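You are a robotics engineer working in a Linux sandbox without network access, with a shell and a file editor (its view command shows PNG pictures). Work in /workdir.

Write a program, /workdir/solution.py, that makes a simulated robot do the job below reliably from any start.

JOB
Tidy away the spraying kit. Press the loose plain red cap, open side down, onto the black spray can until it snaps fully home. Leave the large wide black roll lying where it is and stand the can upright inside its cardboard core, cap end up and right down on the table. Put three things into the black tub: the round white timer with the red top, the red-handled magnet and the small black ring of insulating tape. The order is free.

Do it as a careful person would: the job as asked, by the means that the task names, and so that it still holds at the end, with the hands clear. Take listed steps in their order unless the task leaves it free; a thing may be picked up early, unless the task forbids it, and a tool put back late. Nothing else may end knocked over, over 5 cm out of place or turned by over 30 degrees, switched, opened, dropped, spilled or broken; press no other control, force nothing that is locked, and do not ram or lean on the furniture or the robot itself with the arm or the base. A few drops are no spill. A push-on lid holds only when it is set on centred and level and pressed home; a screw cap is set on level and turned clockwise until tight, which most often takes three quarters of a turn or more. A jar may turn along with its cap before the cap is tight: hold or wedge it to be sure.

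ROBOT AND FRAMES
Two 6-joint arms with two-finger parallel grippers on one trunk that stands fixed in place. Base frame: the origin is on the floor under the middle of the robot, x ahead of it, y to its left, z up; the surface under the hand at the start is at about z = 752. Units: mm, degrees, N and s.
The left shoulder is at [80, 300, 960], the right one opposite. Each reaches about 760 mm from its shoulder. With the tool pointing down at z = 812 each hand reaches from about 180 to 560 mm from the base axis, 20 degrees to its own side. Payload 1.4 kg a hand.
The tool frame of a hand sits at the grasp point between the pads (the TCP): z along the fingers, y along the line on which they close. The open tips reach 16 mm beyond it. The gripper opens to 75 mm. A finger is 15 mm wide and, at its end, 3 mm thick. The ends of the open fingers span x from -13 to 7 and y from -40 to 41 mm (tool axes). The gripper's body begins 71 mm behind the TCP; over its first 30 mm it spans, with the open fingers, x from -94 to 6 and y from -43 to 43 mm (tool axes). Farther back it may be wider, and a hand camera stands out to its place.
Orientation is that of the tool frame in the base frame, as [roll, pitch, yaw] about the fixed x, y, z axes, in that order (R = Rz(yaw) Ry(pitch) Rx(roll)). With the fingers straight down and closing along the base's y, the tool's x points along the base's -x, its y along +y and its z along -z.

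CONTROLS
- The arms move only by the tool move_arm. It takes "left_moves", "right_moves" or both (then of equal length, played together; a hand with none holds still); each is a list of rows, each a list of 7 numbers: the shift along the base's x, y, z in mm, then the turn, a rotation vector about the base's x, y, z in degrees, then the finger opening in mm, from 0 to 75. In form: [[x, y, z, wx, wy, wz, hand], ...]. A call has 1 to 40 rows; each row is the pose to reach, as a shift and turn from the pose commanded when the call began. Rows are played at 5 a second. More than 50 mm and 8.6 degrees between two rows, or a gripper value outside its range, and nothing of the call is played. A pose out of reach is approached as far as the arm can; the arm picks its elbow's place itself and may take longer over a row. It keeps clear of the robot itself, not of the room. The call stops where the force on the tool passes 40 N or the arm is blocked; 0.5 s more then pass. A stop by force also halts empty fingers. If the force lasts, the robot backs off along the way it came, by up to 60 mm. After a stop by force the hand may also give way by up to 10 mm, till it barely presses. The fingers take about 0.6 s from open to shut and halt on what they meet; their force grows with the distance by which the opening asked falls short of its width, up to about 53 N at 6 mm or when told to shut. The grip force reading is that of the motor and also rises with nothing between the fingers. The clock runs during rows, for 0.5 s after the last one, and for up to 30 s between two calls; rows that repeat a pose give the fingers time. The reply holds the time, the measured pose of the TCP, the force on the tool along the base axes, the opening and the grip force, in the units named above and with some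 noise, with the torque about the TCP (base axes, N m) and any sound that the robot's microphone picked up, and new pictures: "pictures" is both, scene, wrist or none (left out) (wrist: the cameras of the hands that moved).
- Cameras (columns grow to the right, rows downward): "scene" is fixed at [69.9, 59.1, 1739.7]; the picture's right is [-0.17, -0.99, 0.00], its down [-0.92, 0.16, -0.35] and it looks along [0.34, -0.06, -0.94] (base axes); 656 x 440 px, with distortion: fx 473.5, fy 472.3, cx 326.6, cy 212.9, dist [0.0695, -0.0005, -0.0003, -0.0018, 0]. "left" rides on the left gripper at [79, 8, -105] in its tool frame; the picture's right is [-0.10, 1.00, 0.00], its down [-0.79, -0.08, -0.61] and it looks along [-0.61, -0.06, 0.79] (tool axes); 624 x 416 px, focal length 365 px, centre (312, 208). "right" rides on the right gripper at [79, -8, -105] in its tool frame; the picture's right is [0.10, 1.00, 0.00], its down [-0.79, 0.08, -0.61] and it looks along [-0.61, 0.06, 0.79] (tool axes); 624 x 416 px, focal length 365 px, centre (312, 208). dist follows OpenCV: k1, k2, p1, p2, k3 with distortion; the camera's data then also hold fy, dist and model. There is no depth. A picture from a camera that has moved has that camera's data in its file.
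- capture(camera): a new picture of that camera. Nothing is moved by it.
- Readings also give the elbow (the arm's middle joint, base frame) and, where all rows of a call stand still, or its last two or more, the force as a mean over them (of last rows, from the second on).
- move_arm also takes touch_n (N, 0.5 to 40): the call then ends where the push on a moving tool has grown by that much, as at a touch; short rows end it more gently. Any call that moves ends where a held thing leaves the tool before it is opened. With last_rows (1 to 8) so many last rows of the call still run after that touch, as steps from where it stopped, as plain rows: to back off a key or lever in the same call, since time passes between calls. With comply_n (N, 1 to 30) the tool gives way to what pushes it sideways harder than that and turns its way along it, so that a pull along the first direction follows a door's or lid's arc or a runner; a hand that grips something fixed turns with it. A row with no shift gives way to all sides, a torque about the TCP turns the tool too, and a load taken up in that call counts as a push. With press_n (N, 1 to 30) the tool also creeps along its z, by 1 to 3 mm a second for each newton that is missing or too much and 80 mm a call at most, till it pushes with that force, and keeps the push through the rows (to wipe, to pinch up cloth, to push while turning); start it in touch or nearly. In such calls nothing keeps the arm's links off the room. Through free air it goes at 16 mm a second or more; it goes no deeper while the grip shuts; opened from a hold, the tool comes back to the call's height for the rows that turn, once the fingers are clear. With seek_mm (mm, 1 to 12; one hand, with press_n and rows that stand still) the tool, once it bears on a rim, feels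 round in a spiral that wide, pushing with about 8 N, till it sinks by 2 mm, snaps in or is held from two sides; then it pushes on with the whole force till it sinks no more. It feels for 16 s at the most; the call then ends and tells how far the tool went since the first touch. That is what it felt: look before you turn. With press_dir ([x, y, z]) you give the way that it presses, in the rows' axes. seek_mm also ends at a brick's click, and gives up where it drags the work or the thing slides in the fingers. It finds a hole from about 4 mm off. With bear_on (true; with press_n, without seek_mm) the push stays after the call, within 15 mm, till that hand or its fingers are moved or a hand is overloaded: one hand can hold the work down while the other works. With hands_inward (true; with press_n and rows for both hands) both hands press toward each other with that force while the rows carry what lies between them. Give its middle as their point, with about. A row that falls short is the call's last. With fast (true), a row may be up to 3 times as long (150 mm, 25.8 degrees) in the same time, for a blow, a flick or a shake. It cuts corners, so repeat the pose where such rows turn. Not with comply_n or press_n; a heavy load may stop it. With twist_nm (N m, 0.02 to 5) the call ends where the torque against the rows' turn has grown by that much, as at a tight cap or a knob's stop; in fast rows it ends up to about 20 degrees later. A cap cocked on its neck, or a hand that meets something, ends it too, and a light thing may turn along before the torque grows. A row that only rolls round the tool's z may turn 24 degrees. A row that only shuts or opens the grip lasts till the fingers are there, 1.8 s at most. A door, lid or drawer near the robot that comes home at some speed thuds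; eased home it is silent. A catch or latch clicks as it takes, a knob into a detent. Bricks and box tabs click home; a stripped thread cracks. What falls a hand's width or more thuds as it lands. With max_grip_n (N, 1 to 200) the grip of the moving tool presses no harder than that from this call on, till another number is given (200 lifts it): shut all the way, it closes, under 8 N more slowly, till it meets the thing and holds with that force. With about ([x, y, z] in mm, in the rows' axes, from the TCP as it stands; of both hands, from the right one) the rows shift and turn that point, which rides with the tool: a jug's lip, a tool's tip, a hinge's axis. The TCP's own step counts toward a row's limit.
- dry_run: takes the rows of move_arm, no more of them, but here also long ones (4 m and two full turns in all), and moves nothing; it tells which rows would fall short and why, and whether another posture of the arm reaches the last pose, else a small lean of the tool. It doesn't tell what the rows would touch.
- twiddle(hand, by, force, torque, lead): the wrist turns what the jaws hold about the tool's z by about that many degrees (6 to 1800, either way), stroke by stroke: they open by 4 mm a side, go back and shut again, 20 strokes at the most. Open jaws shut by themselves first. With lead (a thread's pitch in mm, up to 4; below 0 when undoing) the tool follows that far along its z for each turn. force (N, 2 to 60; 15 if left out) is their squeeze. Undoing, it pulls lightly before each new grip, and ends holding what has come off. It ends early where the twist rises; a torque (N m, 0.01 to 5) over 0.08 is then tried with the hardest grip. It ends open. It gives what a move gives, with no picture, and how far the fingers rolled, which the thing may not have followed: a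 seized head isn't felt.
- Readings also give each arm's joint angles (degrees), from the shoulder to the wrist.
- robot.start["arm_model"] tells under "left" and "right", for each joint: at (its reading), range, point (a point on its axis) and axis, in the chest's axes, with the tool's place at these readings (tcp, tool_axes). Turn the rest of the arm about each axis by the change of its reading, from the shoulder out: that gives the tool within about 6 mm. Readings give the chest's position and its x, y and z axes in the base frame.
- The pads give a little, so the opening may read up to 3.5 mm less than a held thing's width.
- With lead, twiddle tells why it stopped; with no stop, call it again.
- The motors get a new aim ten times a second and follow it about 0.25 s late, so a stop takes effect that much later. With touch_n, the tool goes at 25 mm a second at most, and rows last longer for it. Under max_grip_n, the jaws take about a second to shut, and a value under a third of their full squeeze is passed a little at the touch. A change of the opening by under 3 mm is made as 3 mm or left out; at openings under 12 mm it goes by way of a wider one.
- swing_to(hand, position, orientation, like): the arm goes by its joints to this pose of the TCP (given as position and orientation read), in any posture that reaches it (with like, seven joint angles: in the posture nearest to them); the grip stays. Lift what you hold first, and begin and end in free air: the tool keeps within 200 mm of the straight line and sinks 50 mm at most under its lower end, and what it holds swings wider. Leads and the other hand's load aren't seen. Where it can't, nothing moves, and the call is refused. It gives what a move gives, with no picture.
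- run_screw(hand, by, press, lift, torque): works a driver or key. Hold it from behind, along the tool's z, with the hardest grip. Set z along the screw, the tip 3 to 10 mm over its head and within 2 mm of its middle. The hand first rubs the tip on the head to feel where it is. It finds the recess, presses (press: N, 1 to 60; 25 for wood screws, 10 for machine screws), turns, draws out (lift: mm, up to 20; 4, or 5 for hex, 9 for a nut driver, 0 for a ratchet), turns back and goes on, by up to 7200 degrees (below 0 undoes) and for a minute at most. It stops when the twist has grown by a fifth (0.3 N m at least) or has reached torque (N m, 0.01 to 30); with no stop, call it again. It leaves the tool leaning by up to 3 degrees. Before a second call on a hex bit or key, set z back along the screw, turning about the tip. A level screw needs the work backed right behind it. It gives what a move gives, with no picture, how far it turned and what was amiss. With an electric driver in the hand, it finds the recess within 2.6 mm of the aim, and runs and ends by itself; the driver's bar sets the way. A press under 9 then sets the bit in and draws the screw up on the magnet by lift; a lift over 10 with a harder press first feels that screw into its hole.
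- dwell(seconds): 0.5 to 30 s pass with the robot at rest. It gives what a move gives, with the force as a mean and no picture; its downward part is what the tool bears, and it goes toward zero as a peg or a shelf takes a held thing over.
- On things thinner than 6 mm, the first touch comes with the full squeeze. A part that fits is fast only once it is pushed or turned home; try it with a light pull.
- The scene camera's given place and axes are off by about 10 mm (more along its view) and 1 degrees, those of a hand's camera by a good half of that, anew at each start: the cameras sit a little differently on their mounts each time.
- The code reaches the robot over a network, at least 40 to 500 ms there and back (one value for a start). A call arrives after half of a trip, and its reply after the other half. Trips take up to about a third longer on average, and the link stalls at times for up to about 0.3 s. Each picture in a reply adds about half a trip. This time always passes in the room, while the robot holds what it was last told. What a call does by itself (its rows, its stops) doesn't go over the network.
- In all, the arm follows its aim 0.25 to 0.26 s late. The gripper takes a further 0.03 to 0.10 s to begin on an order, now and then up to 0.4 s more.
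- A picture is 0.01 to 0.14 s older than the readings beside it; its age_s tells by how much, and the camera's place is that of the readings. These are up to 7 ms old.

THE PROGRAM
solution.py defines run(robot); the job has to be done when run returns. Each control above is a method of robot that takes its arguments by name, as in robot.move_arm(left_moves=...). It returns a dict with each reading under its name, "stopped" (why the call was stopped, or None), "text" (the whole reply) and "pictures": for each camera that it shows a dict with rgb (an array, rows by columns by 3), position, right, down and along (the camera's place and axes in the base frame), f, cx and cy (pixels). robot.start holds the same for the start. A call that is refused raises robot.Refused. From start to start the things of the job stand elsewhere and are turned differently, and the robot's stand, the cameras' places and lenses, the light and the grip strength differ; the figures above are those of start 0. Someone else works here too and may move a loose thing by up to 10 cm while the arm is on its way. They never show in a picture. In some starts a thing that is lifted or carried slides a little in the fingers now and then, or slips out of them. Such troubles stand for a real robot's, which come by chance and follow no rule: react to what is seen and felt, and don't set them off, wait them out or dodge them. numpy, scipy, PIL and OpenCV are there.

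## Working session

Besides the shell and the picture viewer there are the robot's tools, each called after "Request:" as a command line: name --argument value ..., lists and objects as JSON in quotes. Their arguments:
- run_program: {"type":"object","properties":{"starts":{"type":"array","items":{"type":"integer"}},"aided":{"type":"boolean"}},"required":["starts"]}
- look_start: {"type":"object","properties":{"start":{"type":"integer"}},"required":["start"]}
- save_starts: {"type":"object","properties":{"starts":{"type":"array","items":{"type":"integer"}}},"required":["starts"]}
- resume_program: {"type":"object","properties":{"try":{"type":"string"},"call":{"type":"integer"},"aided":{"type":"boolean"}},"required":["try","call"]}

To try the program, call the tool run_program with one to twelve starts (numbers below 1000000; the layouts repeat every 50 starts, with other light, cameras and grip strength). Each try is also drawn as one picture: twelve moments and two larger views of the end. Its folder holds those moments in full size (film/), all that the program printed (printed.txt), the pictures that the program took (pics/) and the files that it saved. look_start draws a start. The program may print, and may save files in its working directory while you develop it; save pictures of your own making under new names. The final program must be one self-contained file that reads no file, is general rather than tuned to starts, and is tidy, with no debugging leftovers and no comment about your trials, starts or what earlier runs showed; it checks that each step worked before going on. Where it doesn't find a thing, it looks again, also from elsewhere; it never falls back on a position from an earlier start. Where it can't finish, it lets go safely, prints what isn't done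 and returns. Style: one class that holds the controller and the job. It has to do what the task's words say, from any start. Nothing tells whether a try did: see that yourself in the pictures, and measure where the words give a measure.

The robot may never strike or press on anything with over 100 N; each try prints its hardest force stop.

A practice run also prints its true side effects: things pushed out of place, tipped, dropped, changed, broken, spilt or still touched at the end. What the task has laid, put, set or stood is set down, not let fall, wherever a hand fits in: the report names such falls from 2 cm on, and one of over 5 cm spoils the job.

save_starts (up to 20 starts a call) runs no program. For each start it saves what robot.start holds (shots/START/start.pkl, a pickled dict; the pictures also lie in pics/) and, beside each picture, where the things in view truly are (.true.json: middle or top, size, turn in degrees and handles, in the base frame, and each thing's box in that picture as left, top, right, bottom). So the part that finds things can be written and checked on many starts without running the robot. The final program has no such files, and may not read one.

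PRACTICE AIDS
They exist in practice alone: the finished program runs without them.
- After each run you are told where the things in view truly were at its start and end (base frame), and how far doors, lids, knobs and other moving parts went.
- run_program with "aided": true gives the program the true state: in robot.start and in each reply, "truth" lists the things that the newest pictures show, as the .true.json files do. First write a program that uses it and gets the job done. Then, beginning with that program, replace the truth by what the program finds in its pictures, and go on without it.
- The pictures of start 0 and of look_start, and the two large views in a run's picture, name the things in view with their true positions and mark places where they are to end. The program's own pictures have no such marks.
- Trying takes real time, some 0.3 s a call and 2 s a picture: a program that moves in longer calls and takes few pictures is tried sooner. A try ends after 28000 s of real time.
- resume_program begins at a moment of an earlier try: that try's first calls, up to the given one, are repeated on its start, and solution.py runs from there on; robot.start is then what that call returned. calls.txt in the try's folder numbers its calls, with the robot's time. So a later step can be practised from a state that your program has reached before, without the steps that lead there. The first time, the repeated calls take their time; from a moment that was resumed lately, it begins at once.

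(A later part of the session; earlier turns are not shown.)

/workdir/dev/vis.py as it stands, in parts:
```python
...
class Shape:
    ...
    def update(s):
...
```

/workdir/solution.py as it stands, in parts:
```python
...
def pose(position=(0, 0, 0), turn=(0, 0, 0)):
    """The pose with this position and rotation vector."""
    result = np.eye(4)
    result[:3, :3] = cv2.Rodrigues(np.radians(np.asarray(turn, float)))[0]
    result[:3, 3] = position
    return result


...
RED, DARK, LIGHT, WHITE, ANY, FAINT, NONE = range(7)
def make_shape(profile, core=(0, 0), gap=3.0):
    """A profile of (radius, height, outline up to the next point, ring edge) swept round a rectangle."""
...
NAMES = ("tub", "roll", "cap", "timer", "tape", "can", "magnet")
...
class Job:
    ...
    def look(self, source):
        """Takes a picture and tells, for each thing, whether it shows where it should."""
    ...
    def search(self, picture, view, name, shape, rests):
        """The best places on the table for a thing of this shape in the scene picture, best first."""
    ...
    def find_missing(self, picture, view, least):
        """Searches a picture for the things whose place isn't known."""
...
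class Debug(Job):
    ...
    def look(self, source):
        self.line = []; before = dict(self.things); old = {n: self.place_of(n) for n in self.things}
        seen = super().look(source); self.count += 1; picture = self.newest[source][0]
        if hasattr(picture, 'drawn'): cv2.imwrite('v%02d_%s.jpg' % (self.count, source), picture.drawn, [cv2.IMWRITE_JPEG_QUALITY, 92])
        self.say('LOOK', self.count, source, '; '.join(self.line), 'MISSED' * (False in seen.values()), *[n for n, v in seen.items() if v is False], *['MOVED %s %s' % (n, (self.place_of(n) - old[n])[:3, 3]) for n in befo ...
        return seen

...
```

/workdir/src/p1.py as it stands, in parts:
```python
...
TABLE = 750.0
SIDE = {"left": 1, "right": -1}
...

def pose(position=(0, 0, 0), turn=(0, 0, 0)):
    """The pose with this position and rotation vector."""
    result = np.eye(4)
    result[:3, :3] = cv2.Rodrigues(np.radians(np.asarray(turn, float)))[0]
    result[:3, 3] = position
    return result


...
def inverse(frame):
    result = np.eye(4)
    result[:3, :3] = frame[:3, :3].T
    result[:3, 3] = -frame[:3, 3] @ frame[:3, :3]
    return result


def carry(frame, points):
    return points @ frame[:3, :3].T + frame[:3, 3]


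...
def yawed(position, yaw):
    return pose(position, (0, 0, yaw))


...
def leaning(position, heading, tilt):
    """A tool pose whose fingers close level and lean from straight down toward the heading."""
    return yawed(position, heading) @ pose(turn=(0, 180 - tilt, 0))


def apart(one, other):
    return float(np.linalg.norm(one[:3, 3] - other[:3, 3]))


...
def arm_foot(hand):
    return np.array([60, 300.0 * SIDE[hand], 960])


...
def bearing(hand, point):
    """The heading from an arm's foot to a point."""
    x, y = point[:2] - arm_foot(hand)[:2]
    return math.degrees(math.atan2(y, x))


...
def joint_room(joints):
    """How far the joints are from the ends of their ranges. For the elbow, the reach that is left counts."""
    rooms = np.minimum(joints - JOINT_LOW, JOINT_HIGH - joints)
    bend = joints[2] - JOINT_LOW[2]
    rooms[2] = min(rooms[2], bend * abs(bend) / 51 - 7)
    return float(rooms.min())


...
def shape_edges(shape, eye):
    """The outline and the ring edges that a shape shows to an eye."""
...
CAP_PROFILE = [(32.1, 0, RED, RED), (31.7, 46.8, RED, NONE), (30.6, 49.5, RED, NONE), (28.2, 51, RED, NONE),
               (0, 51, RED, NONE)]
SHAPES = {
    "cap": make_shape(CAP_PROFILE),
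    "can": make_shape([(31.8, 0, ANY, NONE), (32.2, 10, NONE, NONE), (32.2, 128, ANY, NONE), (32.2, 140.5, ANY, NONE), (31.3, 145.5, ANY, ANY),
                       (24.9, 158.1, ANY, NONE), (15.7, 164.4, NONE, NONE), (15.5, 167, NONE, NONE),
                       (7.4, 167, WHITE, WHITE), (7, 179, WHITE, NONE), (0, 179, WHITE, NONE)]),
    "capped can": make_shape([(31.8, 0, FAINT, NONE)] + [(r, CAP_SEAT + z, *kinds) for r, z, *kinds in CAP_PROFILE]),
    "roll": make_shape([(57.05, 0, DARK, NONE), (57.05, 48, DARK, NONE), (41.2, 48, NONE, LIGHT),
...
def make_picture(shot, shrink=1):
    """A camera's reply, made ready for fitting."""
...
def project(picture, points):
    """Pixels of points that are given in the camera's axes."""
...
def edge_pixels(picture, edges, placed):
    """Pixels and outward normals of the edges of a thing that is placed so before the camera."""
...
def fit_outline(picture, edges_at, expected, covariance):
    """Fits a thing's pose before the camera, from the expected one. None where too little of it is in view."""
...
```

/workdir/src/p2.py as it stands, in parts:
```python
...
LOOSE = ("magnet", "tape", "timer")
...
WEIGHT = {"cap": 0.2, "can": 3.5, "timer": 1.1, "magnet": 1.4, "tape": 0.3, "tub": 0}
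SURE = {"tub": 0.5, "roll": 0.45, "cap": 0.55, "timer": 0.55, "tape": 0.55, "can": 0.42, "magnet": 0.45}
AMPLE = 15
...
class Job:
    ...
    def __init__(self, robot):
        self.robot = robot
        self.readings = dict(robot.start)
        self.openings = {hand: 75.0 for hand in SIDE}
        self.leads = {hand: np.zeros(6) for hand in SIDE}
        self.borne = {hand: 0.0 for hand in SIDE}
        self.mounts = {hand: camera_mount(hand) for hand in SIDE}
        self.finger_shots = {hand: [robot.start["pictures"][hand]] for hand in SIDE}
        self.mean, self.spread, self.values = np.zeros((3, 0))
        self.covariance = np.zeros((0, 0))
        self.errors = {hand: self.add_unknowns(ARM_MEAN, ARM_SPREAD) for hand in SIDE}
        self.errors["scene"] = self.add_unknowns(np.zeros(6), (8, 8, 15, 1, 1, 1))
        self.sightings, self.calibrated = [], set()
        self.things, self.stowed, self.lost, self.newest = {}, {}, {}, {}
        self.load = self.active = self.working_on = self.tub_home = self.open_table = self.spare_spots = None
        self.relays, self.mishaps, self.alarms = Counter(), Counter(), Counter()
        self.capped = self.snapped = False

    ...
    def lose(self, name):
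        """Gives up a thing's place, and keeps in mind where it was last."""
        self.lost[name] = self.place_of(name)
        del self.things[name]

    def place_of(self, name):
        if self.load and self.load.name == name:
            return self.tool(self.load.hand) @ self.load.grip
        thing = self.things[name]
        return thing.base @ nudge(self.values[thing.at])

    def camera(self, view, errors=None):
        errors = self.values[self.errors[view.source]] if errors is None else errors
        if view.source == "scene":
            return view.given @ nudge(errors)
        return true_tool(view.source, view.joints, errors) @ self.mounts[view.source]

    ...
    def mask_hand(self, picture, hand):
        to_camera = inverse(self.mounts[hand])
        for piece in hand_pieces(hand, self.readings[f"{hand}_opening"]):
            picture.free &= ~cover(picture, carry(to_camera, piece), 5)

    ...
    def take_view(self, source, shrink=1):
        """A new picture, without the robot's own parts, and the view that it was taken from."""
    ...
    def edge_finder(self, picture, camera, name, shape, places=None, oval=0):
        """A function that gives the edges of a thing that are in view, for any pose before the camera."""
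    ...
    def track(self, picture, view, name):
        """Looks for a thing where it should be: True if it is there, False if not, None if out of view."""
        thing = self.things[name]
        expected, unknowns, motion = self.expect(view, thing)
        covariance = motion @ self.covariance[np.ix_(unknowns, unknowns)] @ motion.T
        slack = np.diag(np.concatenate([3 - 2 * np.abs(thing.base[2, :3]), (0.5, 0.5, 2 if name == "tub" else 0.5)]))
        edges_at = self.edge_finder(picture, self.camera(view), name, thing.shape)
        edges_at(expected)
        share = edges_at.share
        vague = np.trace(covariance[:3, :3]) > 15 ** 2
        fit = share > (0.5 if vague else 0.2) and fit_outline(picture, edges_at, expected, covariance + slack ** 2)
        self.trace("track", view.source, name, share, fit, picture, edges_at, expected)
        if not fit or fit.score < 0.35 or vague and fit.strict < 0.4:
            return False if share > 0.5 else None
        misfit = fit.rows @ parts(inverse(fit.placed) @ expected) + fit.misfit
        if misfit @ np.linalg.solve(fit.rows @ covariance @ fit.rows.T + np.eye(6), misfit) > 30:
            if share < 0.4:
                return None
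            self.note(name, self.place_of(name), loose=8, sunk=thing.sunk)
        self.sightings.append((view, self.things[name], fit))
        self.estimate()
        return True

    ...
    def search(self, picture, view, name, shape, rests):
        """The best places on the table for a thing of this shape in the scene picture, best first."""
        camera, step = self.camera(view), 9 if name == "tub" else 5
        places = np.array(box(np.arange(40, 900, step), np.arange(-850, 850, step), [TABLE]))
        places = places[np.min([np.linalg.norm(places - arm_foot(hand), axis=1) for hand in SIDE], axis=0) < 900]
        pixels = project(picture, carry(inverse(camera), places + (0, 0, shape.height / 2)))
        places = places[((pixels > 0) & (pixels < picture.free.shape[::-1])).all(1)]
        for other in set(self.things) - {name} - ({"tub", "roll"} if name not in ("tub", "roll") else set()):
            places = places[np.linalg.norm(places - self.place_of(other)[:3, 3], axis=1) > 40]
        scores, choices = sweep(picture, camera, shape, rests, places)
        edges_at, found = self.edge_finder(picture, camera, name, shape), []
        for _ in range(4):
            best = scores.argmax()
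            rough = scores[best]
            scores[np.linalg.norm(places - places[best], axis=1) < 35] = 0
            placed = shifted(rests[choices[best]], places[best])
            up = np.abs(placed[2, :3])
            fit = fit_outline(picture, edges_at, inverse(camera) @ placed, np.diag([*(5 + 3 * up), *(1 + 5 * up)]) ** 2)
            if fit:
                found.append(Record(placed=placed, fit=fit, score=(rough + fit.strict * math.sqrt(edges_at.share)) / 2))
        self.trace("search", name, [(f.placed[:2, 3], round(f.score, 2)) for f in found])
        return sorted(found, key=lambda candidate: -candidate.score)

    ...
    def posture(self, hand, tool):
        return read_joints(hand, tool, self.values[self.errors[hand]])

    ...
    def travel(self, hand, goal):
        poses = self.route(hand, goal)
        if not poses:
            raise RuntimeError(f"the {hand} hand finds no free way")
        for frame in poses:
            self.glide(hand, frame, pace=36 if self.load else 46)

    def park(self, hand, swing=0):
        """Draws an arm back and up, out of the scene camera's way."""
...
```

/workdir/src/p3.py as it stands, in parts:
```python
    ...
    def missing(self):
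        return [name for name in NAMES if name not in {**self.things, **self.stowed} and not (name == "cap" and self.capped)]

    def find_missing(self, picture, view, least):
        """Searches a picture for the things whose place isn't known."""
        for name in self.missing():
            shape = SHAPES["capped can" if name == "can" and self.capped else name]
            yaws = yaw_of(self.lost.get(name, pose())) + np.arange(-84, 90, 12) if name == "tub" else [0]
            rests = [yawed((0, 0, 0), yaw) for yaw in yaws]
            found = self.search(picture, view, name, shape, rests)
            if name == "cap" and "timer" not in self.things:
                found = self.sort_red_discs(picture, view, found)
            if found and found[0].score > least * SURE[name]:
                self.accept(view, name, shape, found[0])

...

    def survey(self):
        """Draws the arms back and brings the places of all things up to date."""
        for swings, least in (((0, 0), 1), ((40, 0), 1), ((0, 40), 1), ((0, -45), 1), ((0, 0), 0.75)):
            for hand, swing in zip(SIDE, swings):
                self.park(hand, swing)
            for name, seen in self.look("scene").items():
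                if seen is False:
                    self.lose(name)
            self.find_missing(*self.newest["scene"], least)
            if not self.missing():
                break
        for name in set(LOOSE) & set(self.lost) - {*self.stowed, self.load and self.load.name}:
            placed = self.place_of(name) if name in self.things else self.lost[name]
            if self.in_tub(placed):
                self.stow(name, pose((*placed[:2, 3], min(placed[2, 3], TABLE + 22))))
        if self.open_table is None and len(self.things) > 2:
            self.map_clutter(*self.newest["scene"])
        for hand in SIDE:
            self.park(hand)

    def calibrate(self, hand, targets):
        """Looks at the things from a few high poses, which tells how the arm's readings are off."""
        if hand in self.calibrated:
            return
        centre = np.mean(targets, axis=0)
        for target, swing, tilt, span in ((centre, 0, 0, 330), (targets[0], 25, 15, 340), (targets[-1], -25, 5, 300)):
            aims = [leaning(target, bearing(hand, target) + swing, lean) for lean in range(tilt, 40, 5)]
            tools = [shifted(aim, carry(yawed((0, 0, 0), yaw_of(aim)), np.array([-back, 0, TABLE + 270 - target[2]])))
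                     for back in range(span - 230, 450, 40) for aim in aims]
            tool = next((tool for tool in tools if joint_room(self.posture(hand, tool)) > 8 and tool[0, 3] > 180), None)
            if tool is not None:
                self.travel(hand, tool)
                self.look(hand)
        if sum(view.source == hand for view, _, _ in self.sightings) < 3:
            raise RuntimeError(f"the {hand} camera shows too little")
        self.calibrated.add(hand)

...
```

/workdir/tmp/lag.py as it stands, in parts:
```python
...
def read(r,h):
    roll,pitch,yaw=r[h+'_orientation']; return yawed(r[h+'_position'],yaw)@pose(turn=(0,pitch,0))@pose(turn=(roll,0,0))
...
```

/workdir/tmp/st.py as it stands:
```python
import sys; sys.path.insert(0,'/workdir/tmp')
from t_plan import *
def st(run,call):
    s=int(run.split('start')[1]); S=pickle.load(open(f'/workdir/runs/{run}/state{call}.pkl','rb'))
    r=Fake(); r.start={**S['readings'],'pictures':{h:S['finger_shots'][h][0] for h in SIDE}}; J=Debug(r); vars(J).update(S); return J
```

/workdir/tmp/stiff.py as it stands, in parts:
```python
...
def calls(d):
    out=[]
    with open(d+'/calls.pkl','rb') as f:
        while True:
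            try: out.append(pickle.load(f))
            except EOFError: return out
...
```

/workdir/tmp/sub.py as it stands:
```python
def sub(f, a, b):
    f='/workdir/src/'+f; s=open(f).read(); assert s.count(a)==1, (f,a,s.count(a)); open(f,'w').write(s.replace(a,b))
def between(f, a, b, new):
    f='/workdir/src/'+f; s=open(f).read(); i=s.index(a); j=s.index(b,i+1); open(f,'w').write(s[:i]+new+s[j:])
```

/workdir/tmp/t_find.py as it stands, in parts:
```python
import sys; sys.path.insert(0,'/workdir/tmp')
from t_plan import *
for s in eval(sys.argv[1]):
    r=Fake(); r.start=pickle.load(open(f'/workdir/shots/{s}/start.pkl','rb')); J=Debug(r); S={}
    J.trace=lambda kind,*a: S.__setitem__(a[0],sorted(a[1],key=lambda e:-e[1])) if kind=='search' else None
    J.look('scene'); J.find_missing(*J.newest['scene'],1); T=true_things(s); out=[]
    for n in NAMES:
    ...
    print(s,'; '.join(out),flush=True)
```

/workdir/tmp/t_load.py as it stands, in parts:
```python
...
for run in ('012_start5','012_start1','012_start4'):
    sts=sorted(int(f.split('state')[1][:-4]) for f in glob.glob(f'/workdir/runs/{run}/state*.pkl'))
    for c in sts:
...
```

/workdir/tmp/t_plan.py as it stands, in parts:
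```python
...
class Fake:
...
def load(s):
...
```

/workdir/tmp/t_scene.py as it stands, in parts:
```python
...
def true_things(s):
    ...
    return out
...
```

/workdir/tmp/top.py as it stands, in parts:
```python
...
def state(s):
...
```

View /workdir/tmp/m.png

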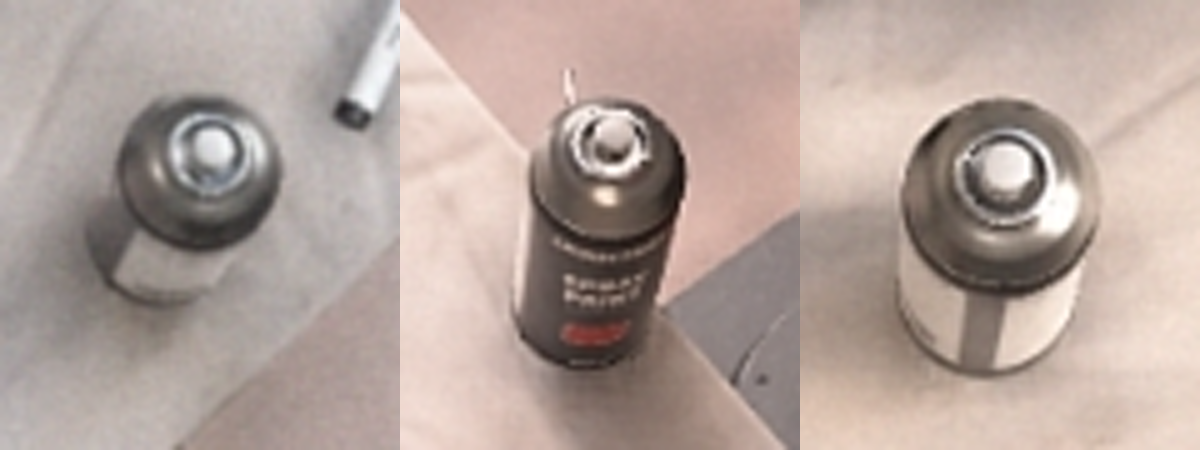

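```bash
cd /workdir && cat > tmp/t_can2.py <<'EOF'
import sys; sys.path.insert(0,'/workdir/tmp')
from t_plan import *
import solution
def can(foot,body,top,ring,dome,cup,noz=WHITE):
    return make_shape([(31.8, 0, foot, NONE), (32.2, 10, body, NONE), (32.2, 128, top, NONE), (32.2, 140.5, top, NONE), (31.3, 145.5, dome, ring),
                       (24.9, 158.1, dome, NONE), (15.7, 164.4, NONE, cup), (15.5, 167, NONE, NONE),
                       (7.4, 167, noz, noz), (7, 179, noz, NONE), (0, 179, noz, NONE)])
V={'now':can(ANY,NONE,ANY,ANY,ANY,NONE),'cupANY':can(ANY,ANY,ANY,ANY,ANY,ANY),'cupF':can(ANY,FAINT,ANY,ANY,ANY,ANY),
 'darkcup':can(DARK,FAINT,DARK,ANY,ANY,ANY),'Fcup':can(FAINT,FAINT,ANY,ANY,ANY,ANY)}
if __name__=='__main__':
  solution.NAMES=NAMES[:5]; R={}
  for s in eval(sys.argv[1]):
    r=Fake(); r.start=pickle.load(open(f'/workdir/shots/{s}/start.pkl','rb')); J=Debug(r); J.trace=lambda *a:None
    J.look('scene'); J.find_missing(*J.newest['scene'],1); T=true_things(s); out=[]
    for k,sh in V.items():
        F=J.search(*J.newest['scene'],'can',sh,[pose()])
        good=[f for f in F if math.dist(f.placed[:2,3],T['can'])<50]; bad=[f.score for f in F if math.dist(f.placed[:2,3],T['can'])>=50]
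        out+=[max([f.score for f in good]+[0]),max(bad+[0])]
    print(s,*out,flush=True)
EOF
export OPENBLAS_NUM_THREADS=1; (python tmp/t_can2.py "range(20)" > tmp/f1.txt 2>&1 &  python tmp/t_can2.py "range(20,40)" > tmp/f2.txt 2>&1; wait); cat tmp/f1.txt tmp/f2.txt > tmp/f.txt; python -c "
import numpy as np; a=np.loadtxt('/workdir/tmp/f.txt')
for i,k in enumerate(['now','cupANY','cupF','darkcup','Fcup']):
    g,b=a[:,1+2*i],a[:,2+2*i]; print(k,'good',np.sort(g)[:5].round(2),'bad',np.sort(b)[-5:].round(2),'margin',np.sort(g-b)[:5].round(2))
"
```

```text
now good [0.36 0.38 0.46 0.48 0.48] bad [0.38 0.39 0.4  0.42 0.42] margin [-0.01  0.09  0.14  0.17  0.18]
cupANY good [0.45 0.48 0.53 0.53 0.53] bad [0.38 0.38 0.39 0.4  0.42] margin [0.13 0.15 0.19 0.2  0.2 ]
cupF good [0.4  0.5  0.52 0.52 0.53] bad [0.37 0.38 0.41 0.42 0.43] margin [0.11 0.15 0.16 0.19 0.19]
darkcup good [0.42 0.42 0.47 0.48 0.48] bad [0.3  0.31 0.34 0.35 0.35] margin [0.13 0.17 0.18 0.18 0.2 ]
Fcup good [0.41 0.51 0.51 0.53 0.54] bad [0.39 0.39 0.44 0.44 0.46] margin [0.07 0.13 0.17 0.17 0.19]
```

```bash
cd /workdir && ls runs/013_start1/pics | head -4; cat runs/013_start1/pics/$(ls runs/013_start1/pics | grep json | sed -n 8p); cat > tmp/t_can3.py <<'EOF'
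import sys,glob,json,re; sys.path.insert(0,'/workdir/tmp')
from st import *
from t_can2 import V
from PIL import Image
def shots(run):
    out=[]
    for f in sorted(glob.glob(f'/workdir/runs/{run}/pics/*.json')):
        d=json.load(open(f)); d['file']=f[:-5]+'.png'; out.append(d)
    return out
def shot_of(S,view):
    d=min(S,key=lambda d:math.dist(d['position'],view.given[:3,3])); return {**d,'rgb':np.array(Image.open(d['file']).convert('RGB'))}
if __name__=='__main__':
  for s in (1,3,4,5,6,7,8,9,10,12,13,14):
    run=f'013_start{s}'; calls=sorted(int(re.findall(r'state(\d+)',f)[0]) for f in glob.glob(f'/workdir/runs/{run}/state*.pkl'))
    J=st(run,calls[-1]); S=shots(run); out=[]
    for view,thing,fit in J.sightings:
        if view.source=='scene' or abs(thing.shape.height-179)>.1: continue
        pic=make_picture(shot_of(S,view)); J.readings[view.source+'_opening']=75; J.mask_hand(pic,view.source); r=[]
        red=cv2.dilate(pic.layers[0][1].astype(np.uint8),np.ones((9,9)))>0; pic.free&=~red
        for k in ('now','cupANY'):
            e=J.edge_finder(pic,J.camera(view),'can',V[k],places={'can':0})
            f=fit_outline(pic,e,fit.placed,np.diag([3,3,1,.5,.5,.5])**2); r.append(f)
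        if all(r): out.append('%.2f>%.2f d%.1f'%(r[0].score,r[1].score,np.linalg.norm((inverse(r[0].placed)@r[1].placed@[0,0,160,1])[:2])))
    print(s,*out,sep=' | ',flush=True)
EOF
OPENBLAS_NUM_THREADS=1 python tmp/t_can3.py
```

```text
000_left.json
000_left.png
000_right.json
000_right.png
{"position": [391.4, -20.3, 892.0], "right": [-0.7413, 0.6697, -0.0452], "down": [0.2463, 0.3341, 0.9098], "along": [0.6244, 0.6632, -0.4126], "f": 365.1, "cx": 312.0, "cy": 208.0, "age_s": 0.104}1 | 0.43>0.43 d0.5 | 0.41>0.37 d0.5 | 0.43>0.49 d2.2 | 0.50>0.48 d0.9
3 | 0.57>0.57 d1.5 | 0.50>0.47 d0.2 | 0.43>0.41 d0.2 | 0.60>0.53 d1.1
4 | 0.44>0.41 d0.6 | 0.44>0.41 d0.2 | 0.38>0.35 d1.6 | 0.58>0.57 d1.5
5 | 0.75>0.74 d0.4 | 0.64>0.63 d0.2 | 0.64>0.63 d0.5 | 0.59>0.57 d0.6 | 0.69>0.66 d0.1
6 | 0.42>0.37 d0.2 | 0.62>0.61 d0.7 | 0.45>0.40 d0.3 | 0.37>0.32 d0.7 | 0.57>0.44 d1.7
7 | 0.49>0.50 d1.5 | 0.43>0.43 d0.3 | 0.60>0.58 d4.2 | 0.69>0.71 d0.6
8 | 0.32>0.40 d4.8 | 0.41>0.41 d1.6 | 0.44>0.48 d1.3 | 0.69>0.64 d1.8 | 0.82>0.76 d0.6 | 0.78>0.69 d0.6 | 0.32>0.34 d1.6 | 0.74>0.74 d0.1
9 | 0.38>0.34 d4.8 | 0.66>0.65 d0.6 | 0.52>0.49 d1.2 | 0.43>0.43 d3.4 | 0.71>0.66 d0.2
10 | 0.48>0.49 d2.5 | 0.32>0.30 d0.5
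12 | 0.50>0.51 d1.4 | 0.34>0.32 d0.6 | 0.32>0.29 d1.4 | 0.79>0.66 d1.6 | 0.82>0.74 d0.6 | 0.77>0.74 d0.5 | 0.47>0.41 d0.2 | 0.60>0.61 d0.1 | 0.49>0.45 d0.9 | 0.60>0.55 d1.9 | 0.70>0.60 d0.2
13 | 0.54>0.51 d0.6 | 0.51>0.51 d1.2 | 0.43>0.37 d4.0
14 | 0.37>0.37 d0.4 | 0.41>0.40 d2.1 | 0.69>0.65 d0.1 | 0.52>0.48 d0.5 | 0.66>0.63 d1.0
```

```bash
cd /workdir && cat > tmp/t_can4.py <<'EOF'
import sys; sys.path.insert(0,'/workdir/tmp')
from t_can3 import *
ims=[]
for s,ks in ((8,(0,6)),(12,(1,2)),(10,(1,)),(6,(3,)),(4,(2,)),(13,(2,))):
    run=f'013_start{s}'; calls=sorted(int(re.findall(r'state(\d+)',f)[0]) for f in glob.glob(f'/workdir/runs/{run}/state*.pkl'))
    J=st(run,calls[-1]); S=shots(run); L=[x for x in J.sightings if x[0].source!='scene' and abs(x[1].shape.height-179)<.1]
    for k in ks:
        view,thing,fit=L[k]; sh=shot_of(S,view); pic=make_picture(sh); e=shape_edges(SHAPES['can'],inverse(fit.placed)[:3,3])
        px,nm=edge_pixels(pic,e,fit.placed); c=project(pic,carry(fit.placed,np.array([0,0,155.]))); R=int(55*365/np.linalg.norm(carry(fit.placed,np.array([0,0,155.]))))
        z=160/R; M=np.array([[z,0,160-z*c[0]],[0,z,160-z*c[1]]]); im=cv2.warpAffine(sh['rgb'][...,::-1].copy(),M,(320,320),flags=cv2.INTER_CUBIC)
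        for p,kd in zip(px,e.kinds): cv2.circle(im,tuple(np.round(M@[*p,1]).astype(int)),1,(0,255,0) if kd==ANY else (0,0,255),-1)
        cv2.putText(im,'%d %.2f'%(s,fit.score),(3,14),0,.5,(0,255,255)); ims.append(im)
cv2.imwrite('/workdir/tmp/m.png',np.vstack([np.hstack(ims[:4]),np.hstack(ims[4:])]))
EOF
OPENBLAS_NUM_THREADS=1 python tmp/t_can4.py
```

```text
(no output)
```

View /workdir/tmp/m.png

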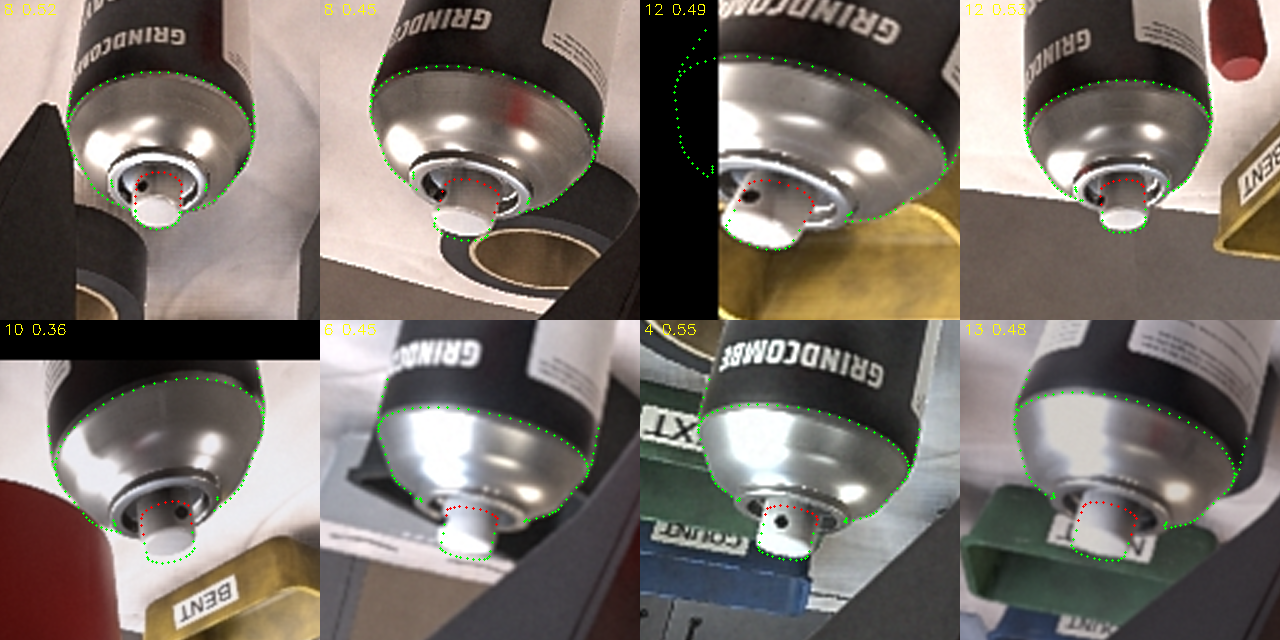

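```bash
cd /workdir && python - <<'EOF'
import re
s=open('/workdir/tmp/t_can2.py').read()
i=s.index('def can('); j=s.index("if __name__")
s=s[:i]+'''def can(body,cup,side,base,top):
    return make_shape([(31.8, 0, ANY, NONE), (32.2, 10, body, NONE), (32.2, 128, ANY, NONE), (32.2, 140.5, ANY, NONE), (31.3, 145.5, ANY, ANY),
                       (24.9, 158.1, ANY, NONE), (15.7, 164.4, NONE, cup), (15.5, 167, NONE, NONE),
                       (7.4, 167, side, base), (7, 179, WHITE, top), (0, 179, WHITE, NONE)])
V={'now':can(NONE,NONE,WHITE,WHITE,NONE),'top':can(NONE,NONE,WHITE,NONE,WHITE),'topside':can(NONE,NONE,ANY,NONE,WHITE),
 'topcup':can(ANY,ANY,ANY,NONE,WHITE),'topbody':can(ANY,NONE,ANY,NONE,WHITE)}
'''+s[j:]
open('/workdir/tmp/t_can2.py','w').write(s)
s=open('/workdir/tmp/t_can3.py').read()
s=s.replace("for k in ('now','cupANY'):","for k in V:")
i=s.index("        if all(r)")
s=s[:i]+'''        if all(r): A.append([f.score for f in r]+[np.linalg.norm((inverse(fit.placed)@f.placed@[0,0,160,1])[:2]) for f in r])
  A=np.array(A)
  for i,k in enumerate(V): print(k,np.percentile(A[:,i],[0,10,50]).round(2).tolist(),np.percentile(A[:,i+len(V)],[50,90,100]).round(1))
'''
s=s.replace("  for s in (1,3","  A=[]\n  for s in (1,3")
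open('/workdir/tmp/t_can3.py','w').write(s)
EOF
export OPENBLAS_NUM_THREADS=1; (python tmp/t_can2.py "range(20)" > tmp/f1.txt 2>&1 &  python tmp/t_can2.py "range(20,40)" > tmp/f2.txt 2>&1; wait); cat tmp/f1.txt tmp/f2.txt > tmp/f.txt; python -c "
import numpy as np; a=np.loadtxt('/workdir/tmp/f.txt')
for i,k in enumerate(['now','top','topside','topcup','topbody']):
    g,b=a[:,1+2*i],a[:,2+2*i]; print(k,'good',np.sort(g)[:5].round(2),'bad',np.sort(b)[-5:].round(2),'margin',np.sort(g-b)[:5].round(2))
"; python tmp/t_can3.py
```

```text
now good [0.36 0.38 0.46 0.48 0.48] bad [0.38 0.39 0.4  0.42 0.42] margin [-0.01  0.09  0.14  0.17  0.18]
top good [0.46 0.51 0.56 0.59 0.59] bad [0.4  0.4  0.41 0.43 0.43] margin [0.04 0.19 0.21 0.22 0.23]
topside good [0.47 0.49 0.58 0.6  0.6 ] bad [0.42 0.42 0.42 0.43 0.47] margin [0.05 0.15 0.23 0.24 0.24]
topcup good [0.47 0.56 0.57 0.58 0.59] bad [0.4  0.4  0.41 0.43 0.45] margin [0.11 0.19 0.2  0.22 0.23]
topbody good [0.49 0.56 0.58 0.58 0.59] bad [0.4  0.4  0.41 0.42 0.44] margin [0.16 0.21 0.23 0.24 0.24]
now [0.32, 0.37, 0.51] [0.2 0.8 1.5]
top [0.35, 0.44, 0.58] [0.3 1.  2.7]
topside [0.33, 0.41, 0.6] [0.2 1.  2.7]
topcup [0.33, 0.39, 0.58] [0.9 1.6 4.1]
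topbody [0.3, 0.38, 0.61] [0.5 1.6 3.7]
```

```bash
cd /workdir && cat > tmp/e15.py <<'EOF'
import sys; sys.path.insert(0,'/workdir/tmp')
from sub import *
sub('p1.py', '(7.4, 167, WHITE, WHITE), (7, 179, WHITE, NONE)', '(7.4, 167, WHITE, NONE), (7, 179, WHITE, WHITE)')
sub('p2.py', '"can": 0.42', '"can": 0.48')
sub('p2.py', 'self.relays, self.mishaps, self.alarms = Counter(), Counter(), Counter()', 'self.relays, self.mishaps, self.alarms, self.searches = Counter(), Counter(), Counter(), Counter()')
sub('p2.py', 'in the scene picture, best first', 'in a picture, best first')
sub('p3.py', 'def find_missing(self, picture, view, least):', 'def find_missing(self, picture, view):')
sub('p3.py', 'found[0].score > least * SURE[name]', 'found[0].score > SURE[name]')
between('p3.py', '    def survey(self):', '        for name in set(LOOSE) & set(self.lost)', '''    def survey(self):
        """Draws the arms back and brings the places of all things up to date."""
        for swings in ((0, 0), (40, 0), (0, 40), (0, -45)):
            for hand, swing in zip(SIDE, swings):
                self.park(hand, swing)
            for name, seen in self.look("scene").items():
                if seen is False:
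                    self.lose(name)
            self.find_missing(*self.newest["scene"])
            if self.load or all(self.searches[name] > 1 for name in self.missing()):
                break
        else:
            self.look_around()
''')
between('p3.py', '    def calibrate(self', '        if sum(view.source', '''    def look_around(self):
        """Searches for what is missing with the hands' cameras: where it was last, then among the other things."""
        targets = [self.lost[name][:3, 3] for name in self.missing() if name in self.lost]
        targets += sorted((self.place_of(name)[:3, 3] for name in self.things), key=lambda place: place[1])
        for target in targets + [arm_foot(hand) + (400, 0, 0) for hand in SIDE]:
            hand, other = sorted(SIDE, key=lambda hand: math.dist(target, arm_foot(hand)))
            self.park(other)
            if self.overlook(hand, target):
                self.find_missing(*self.take_view(hand, shrink=2))
            if not self.missing():
                break
        self.searches.update(self.missing())

    def overlook(self, hand, target, swing=0, tilt=0, nearest=100):
        """Looks at a place on the table from high above. False if the arm has no pose for that."""
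        heading = yawed((*target[:2], TABLE), bearing(hand, target) + swing)
        for back, lean in itertools.product(range(nearest, 450, 40), range(tilt, 40, 5)):
            tool = heading @ leaning((-back, 0, 270), 0, lean)
            if joint_room(self.posture(hand, tool)) > 8 and tool[0, 3] > 180:
                self.travel(hand, tool)
                self.look(hand)
                return True
        return False

    def calibrate(self, hand, targets):
        """Looks at the things from a few poses, which tells how the arm's readings are off."""
        if hand in self.calibrated:
            return
        self.overlook(hand, np.mean(targets, axis=0))
        self.overlook(hand, targets[0], 25, 15, 110)
        self.overlook(hand, targets[-1], -25, 5, 70)
''')
EOF
python tmp/e15.py && ./build.sh src/dbg.py && sed -i "s/J.newest\['scene'\],1)/J.newest['scene'])/" tmp/t_plan.py tmp/t_find.py tmp/t_can2.py tmp/t_flow.py && cat > tmp/t_wrist.py <<'EOF'
import sys; sys.path.insert(0,'/workdir/tmp')
from t_can3 import *
for s in eval(sys.argv[1]):
    run=f'013_start{s}'; calls=sorted(int(re.findall(r'state(\d+)',f)[0]) for f in glob.glob(f'/workdir/runs/{run}/state*.pkl'))
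    J=st(run,calls[-1]); S=shots(run); J.trace=lambda *a:None; J.stowed={}; J.load=None
    views=[]; first={}
    for view,thing,fit in J.sightings:
        if view.source!='scene' and not any(view is v for v in views): views.append(view)
        n=[k for k in SHAPES if SHAPES[k].height==thing.shape.height and SHAPES[k].radius==thing.shape.radius][0]; first.setdefault(n,thing)
    first.pop('capped can',None)
    for view in views[:3]:
        J.things=dict(first); pic=make_picture(shot_of(S,view),2); J.readings[view.source+'_opening']=75; J.mask_hand(pic,view.source); out=[]; t0=time.time()
        for n in NAMES[1:]:
            T=J.place_of(n); e=J.edge_finder(pic,J.camera(view),n,SHAPES[n]); e(inverse(J.camera(view))@T)
            del J.things[n]; F=J.search(pic,view,n,SHAPES[n],[pose()]); J.things[n]=first[n]
            out.append('%s(%.1f) %.2f/%.2f'%(n,e.share,max([0]+[f.score for f in F if apart(f.placed,T)<40]),max([0]+[f.score for f in F if apart(f.placed,T)>=40])))
        print(s,*out,'%.0fs'%(time.time()-t0),flush=True)
EOF
export OPENBLAS_NUM_THREADS=1; (python tmp/t_wrist.py "[1,3,4,5]" > tmp/f1.txt 2>&1 &  python tmp/t_wrist.py "[6,8,10,14]" > tmp/f2.txt 2>&1; wait); cat tmp/f1.txt tmp/f2.txt
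```

```text
1 roll(0.6) 0.61/0.37 cap(1.0) 0.90/0.43 timer(1.0) 0.91/0.37 tape(1.0) 0.88/0.39 can(0.8) 0.40/0.43 magnet(0.0) 0.00/0.30 3s
1 roll(0.0) 0.00/0.29 cap(0.7) 0.73/0.46 timer(1.0) 0.92/0.31 tape(1.0) 0.88/0.29 can(0.0) 0.00/0.49 magnet(0.0) 0.00/0.31 2s
1 roll(0.6) 0.62/0.42 cap(0.0) 0.00/0.41 timer(1.0) 0.90/0.11 tape(0.0) 0.00/0.42 can(0.8) 0.44/0.38 magnet(0.0) 0.00/0.30 2s
3 roll(0.2) 0.00/0.25 cap(1.0) 0.90/0.48 timer(1.0) 0.90/0.55 tape(0.8) 0.73/0.40 can(0.8) 0.48/0.38 magnet(0.0) 0.00/0.35 3s
3 roll(0.0) 0.00/0.28 cap(0.8) 0.74/0.42 timer(1.0) 0.90/0.35 tape(0.9) 0.83/0.27 can(0.0) 0.00/0.45 magnet(0.0) 0.00/0.40 4s
3 roll(0.9) 0.73/0.27 cap(1.0) 0.89/0.20 timer(0.0) 0.00/0.50 tape(0.7) 0.66/0.37 can(0.9) 0.52/0.36 magnet(0.0) 0.00/0.31 3s
4 roll(0.3) 0.41/0.25 cap(1.0) 0.91/0.45 timer(1.0) 0.92/0.36 tape(1.0) 0.76/0.38 can(0.8) 0.44/0.38 magnet(0.0) 0.00/0.29 3s
4 roll(0.0) 0.00/0.27 cap(0.6) 0.67/0.45 timer(1.0) 0.91/0.29 tape(1.0) 0.81/0.34 can(0.0) 0.00/0.48 magnet(0.0) 0.00/0.36 3s
4 roll(0.5) 0.55/0.25 cap(0.0) 0.00/0.44 timer(1.0) 0.91/0.47 tape(0.0) 0.00/0.35 can(0.8) 0.45/0.41 magnet(0.0) 0.00/0.20 2s
5 roll(0.3) 0.00/0.25 cap(1.0) 0.90/0.45 timer(0.9) 0.86/0.38 tape(1.0) 0.69/0.29 can(0.8) 0.64/0.35 magnet(0.0) 0.00/0.44 4s
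5 roll(0.0) 0.00/0.24 cap(1.0) 0.90/0.35 timer(0.7) 0.69/0.32 tape(1.0) 0.85/0.36 can(0.5) 0.00/0.43 magnet(0.0) 0.00/0.38 3s
5 roll(0.6) 0.58/0.19 cap(0.6) 0.60/0.45 timer(1.0) 0.90/0.27 tape(1.0) 0.64/0.21 can(0.9) 0.55/0.40 magnet(0.0) 0.00/0.38 4s
6 roll(0.2) 0.00/0.23 cap(1.0) 0.90/0.43 timer(1.0) 0.91/0.28 tape(1.0) 0.78/0.27 can(0.7) 0.39/0.39 magnet(0.0) 0.00/0.25 4s
6 roll(0.0) 0.00/0.27 cap(0.7) 0.69/0.44 timer(1.0) 0.91/0.31 tape(1.0) 0.81/0.32 can(0.5) 0.00/0.46 magnet(0.0) 0.00/0.32 4s
6 roll(1.0) 0.75/0.26 cap(0.2) 0.00/0.45 timer(1.0) 0.91/0.08 tape(1.0) 0.82/0.34 can(0.8) 0.45/0.37 magnet(0.0) 0.00/0.24 3s
8 roll(0.3) 0.34/0.20 cap(0.9) 0.79/0.43 timer(1.0) 0.90/0.29 tape(0.0) 0.00/0.32 can(0.8) 0.53/0.32 magnet(1.0) 0.61/0.17 4s
8 roll(0.7) 0.58/0.29 cap(1.0) 0.87/0.45 timer(1.0) 0.90/0.33 tape(0.0) 0.00/0.30 can(0.9) 0.51/0.38 magnet(0.1) 0.00/0.22 4s
8 roll(1.0) 0.70/0.27 cap(0.0) 0.00/0.23 timer(0.0) 0.00/0.30 tape(0.0) 0.00/0.33 can(0.9) 0.54/0.40 magnet(1.0) 0.64/0.19 4s
10 roll(0.6) 0.45/0.23 cap(0.5) 0.50/0.18 timer(0.0) 0.00/0.33 tape(0.0) 0.00/0.30 can(0.8) 0.41/0.31 magnet(1.0) 0.69/0.22 3s
10 roll(0.1) 0.00/0.24 cap(1.0) 0.84/0.07 timer(0.4) 0.45/0.12 tape(0.0) 0.00/0.31 can(0.0) 0.00/0.35 magnet(0.9) 0.63/0.14 3s
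10 roll(0.2) 0.00/0.35 cap(0.0) 0.00/0.12 timer(0.0) 0.00/0.14 tape(0.0) 0.00/0.30 can(0.8) 0.49/0.27 magnet(1.0) 0.64/0.35 3s
14 roll(0.6) 0.59/0.29 cap(1.0) 0.84/0.42 timer(1.0) 0.90/0.14 tape(0.0) 0.00/0.36 can(0.8) 0.44/0.35 magnet(0.0) 0.00/0.27 4s
14 roll(0.4) 0.47/0.26 cap(1.0) 0.87/0.27 timer(0.5) 0.55/0.17 tape(1.0) 0.76/0.31 can(1.0) 0.44/0.35 magnet(0.0) 0.00/0.23 4s
14 roll(0.8) 0.66/0.31 cap(0.0) 0.00/0.18 timer(0.0) 0.00/0.26 tape(0.0) 0.00/0.31 can(0.9) 0.47/0.26 magnet(1.0) 0.69/0.17 3s
```

```bash
cd /workdir && cat > tmp/t_wrist2.py <<'EOF'
import sys; sys.path.insert(0,'/workdir/tmp')
from t_can3 import *
R={}
for s in (1,3,4,5,6,7,8,9,10,12,13,14):
    run=f'013_start{s}'; calls=sorted(int(re.findall(r'state(\d+)',f)[0]) for f in glob.glob(f'/workdir/runs/{run}/state*.pkl'))
    J=st(run,calls[-1]); S=shots(run); J.trace=lambda *a:None; J.stowed={}; J.load=None
    views=[]; first={}
    for view,thing,fit in J.sightings:
        if view.source!='scene' and not any(view is v for v in views): views.append(view)
        n=[k for k in SHAPES if SHAPES[k].height==thing.shape.height and SHAPES[k].radius==thing.shape.radius][0]; first.setdefault(n,thing)
    first.pop('capped can',None)
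    for view in views[:3]:
      for shrink in (2,3):
        J.things=dict(first); pic=make_picture(shot_of(S,view),shrink); J.readings[view.source+'_opening']=75; J.mask_hand(pic,view.source)
        T=J.place_of('can'); e=J.edge_finder(pic,J.camera(view),'can',SHAPES['can']); e(inverse(J.camera(view))@T); del J.things['can']
        for k in ('top','topbody'):
            F=J.search(pic,view,'can',V[k],[pose()]); G,B=R.setdefault((shrink,k),([],[]))
            if e.share>.7: G.append(max([(0,0)]+[(f.score,f.fit.strict) for f in F if apart(f.placed,T)<40]))
            B.append(max([(0,0)]+[(f.score,f.fit.strict) for f in F if apart(f.placed,T)>=40]))
for k,(G,B) in R.items(): print(k,'good',np.percentile(G,[0,10,50,90],axis=0).T.round(2).tolist(),'bad',np.percentile(B,[50,90,100],axis=0).T.round(2).tolist())
EOF
OPENBLAS_NUM_THREADS=1 python tmp/t_wrist2.py
```

```text
(2, 'top') good [[0.4, 0.41, 0.48, 0.54], [0.42, 0.47, 0.55, 0.65]] bad [[0.37, 0.44, 0.49], [0.37, 0.46, 0.49]]
(2, 'topbody') good [[0.0, 0.42, 0.54, 0.63], [0.0, 0.47, 0.59, 0.72]] bad [[0.38, 0.43, 0.46], [0.38, 0.43, 0.45]]
(3, 'top') good [[0.35, 0.37, 0.46, 0.52], [0.23, 0.4, 0.49, 0.59]] bad [[0.38, 0.44, 0.47], [0.4, 0.45, 0.5]]
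(3, 'topbody') good [[0.0, 0.39, 0.51, 0.59], [0.0, 0.37, 0.54, 0.71]] bad [[0.39, 0.44, 0.47], [0.39, 0.45, 0.48]]
```

```bash
cd /workdir && cat > tmp/e16.py <<'EOF'
import sys; sys.path.insert(0,'/workdir/tmp')
from sub import *
between('p1.py', 'SHAPES = {', '    "capped can"', '''CAN_TOP = [(32.2, 128, ANY, NONE), (32.2, 140.5, ANY, NONE), (31.3, 145.5, ANY, ANY), (24.9, 158.1, ANY, NONE),
           (15.7, 164.4, NONE, NONE), (15.5, 167, NONE, NONE), (7.4, 167, WHITE, NONE), (7, 179, WHITE, WHITE),
           (0, 179, WHITE, NONE)]
SHAPES = {
    "cap": make_shape(CAP_PROFILE),
    # The can's sides help to find it, but the label on them would mislead a close fit.
    "whole can": make_shape([(31.8, 0, ANY, NONE)] + CAN_TOP),
    "can": make_shape([(31.8, 0, ANY, NONE), (32.2, 10, NONE, NONE)] + CAN_TOP),
''')
sub('p3.py', 'found = self.search(picture, view, name, shape, rests)\n', 'found = self.search(picture, view, name, SHAPES["whole can"] if shape is SHAPES["can"] else shape, rests)\n')
sub('p2.py', '"can": 0.48', '"can": 0.47')
sub('p2.py', 'if not fit or fit.score < 0.35 or', 'if not fit or fit.score < (0.3 if name == "can" else 0.35) or')
EOF
python tmp/e16.py && ./build.sh src/dbg.py; export OPENBLAS_NUM_THREADS=1; (python tmp/t_find.py "range(0,20)" > tmp/f1.txt 2>&1 &  python tmp/t_find.py "range(20,40)" > tmp/f2.txt 2>&1; wait); cat tmp/f1.txt tmp/f2.txt | grep -o "[A-Z]* *can [0-9./]*" | sort | head -8; cat tmp/t_flow.py | head -40
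```

```text
 can 0.52/0.30
 can 0.53/0.31
 can 0.55/0.39
 can 0.56/0.26
 can 0.56/0.28
 can 0.57/0.35
 can 0.57/0.38
 can 0.59/0.30
"""Kinematic dry flow of the whole job on cached layouts."""
import sys; sys.path.insert(0,'/workdir/tmp')
from top import *
def flow(s):
    r=Fake(); r.start=pickle.load(open(f'/workdir/shots/{s}/start.pkl','rb')); J=Debug(r); st=pickle.load(open(f'/workdir/tmp/states/{s}.pkl','rb'))
    for k in ('mean','spread','values','covariance','things','open_table','spare_spots','calibrated'): setattr(J,k,st[k])
    out=[]; t0=time.time(); lanes=[]; tl=lambda p:np.degrees(np.arccos(-p.grasp.tool[2,2])); im=None
    def carry_out(p):
        out.append('%s%s %s%.0f %.0f'%(p.name[:3],'' if p.spot.host else '~',p.hand[0],tl(p),p.score)+(' [%s g%.0f/%.0f sw%.0f D%.0f]'%(p.spot.offset[:2].round().astype(int),p.take.gap,p.leave.gap,p.leave.heading-bearing(p.hand,p.spot.position),math.dist(p.spot.position[:2],arm_foot(p.hand)[:2])) if p.spot.host=='tub' and p.score<3 else '')); J.relays[p.name]+=p.spot.host is None
        J.note(p.name,pose(p.spot.position))
        if p.spot.host=='tub': J.stow(p.name,J.place_of(p.name))
        if p.spot.host=='can': del J.things['cap']; J.capped=J.snapped=True; J.note('can',J.place_of('can'),shape=SHAPES['capped can'])
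    def slide(p):
        J.relays['tub']+=1
        if J.tub_home is None: J.tub_home=J.place_of('tub')
        ease=min(joint_room(J.posture(p.hand,f@p.grasp.tool)) for f in (p.end,J.place_of('tub')))
        out.append('SLIDE %s%.0f%s %.0fmm e%.0f %.0f'%(p.hand[0],tl(p),'c'*int(p.grasp.cost>0.06*tl(p)+1),apart(p.end,J.place_of('tub')),ease,p.score)); lanes.append(top(J,[(p.lane[:,:3],(0,180,180))]))
        J.note('tub',p.end)
    J.carry_out=carry_out; J.slide=slide
    for _ in range(14):
        if not J.next_step(): break
    print(s,', '.join(out),'LEFT' ,[n for n in HOSTS if not J.is_done(n) and n in J.things],'%.0fs'%(time.time()-t0),flush=True)
    if lanes: cv2.imwrite(f'lane{s}.png',lanes[0])
for s in eval(sys.argv[1]): flow(s)
```

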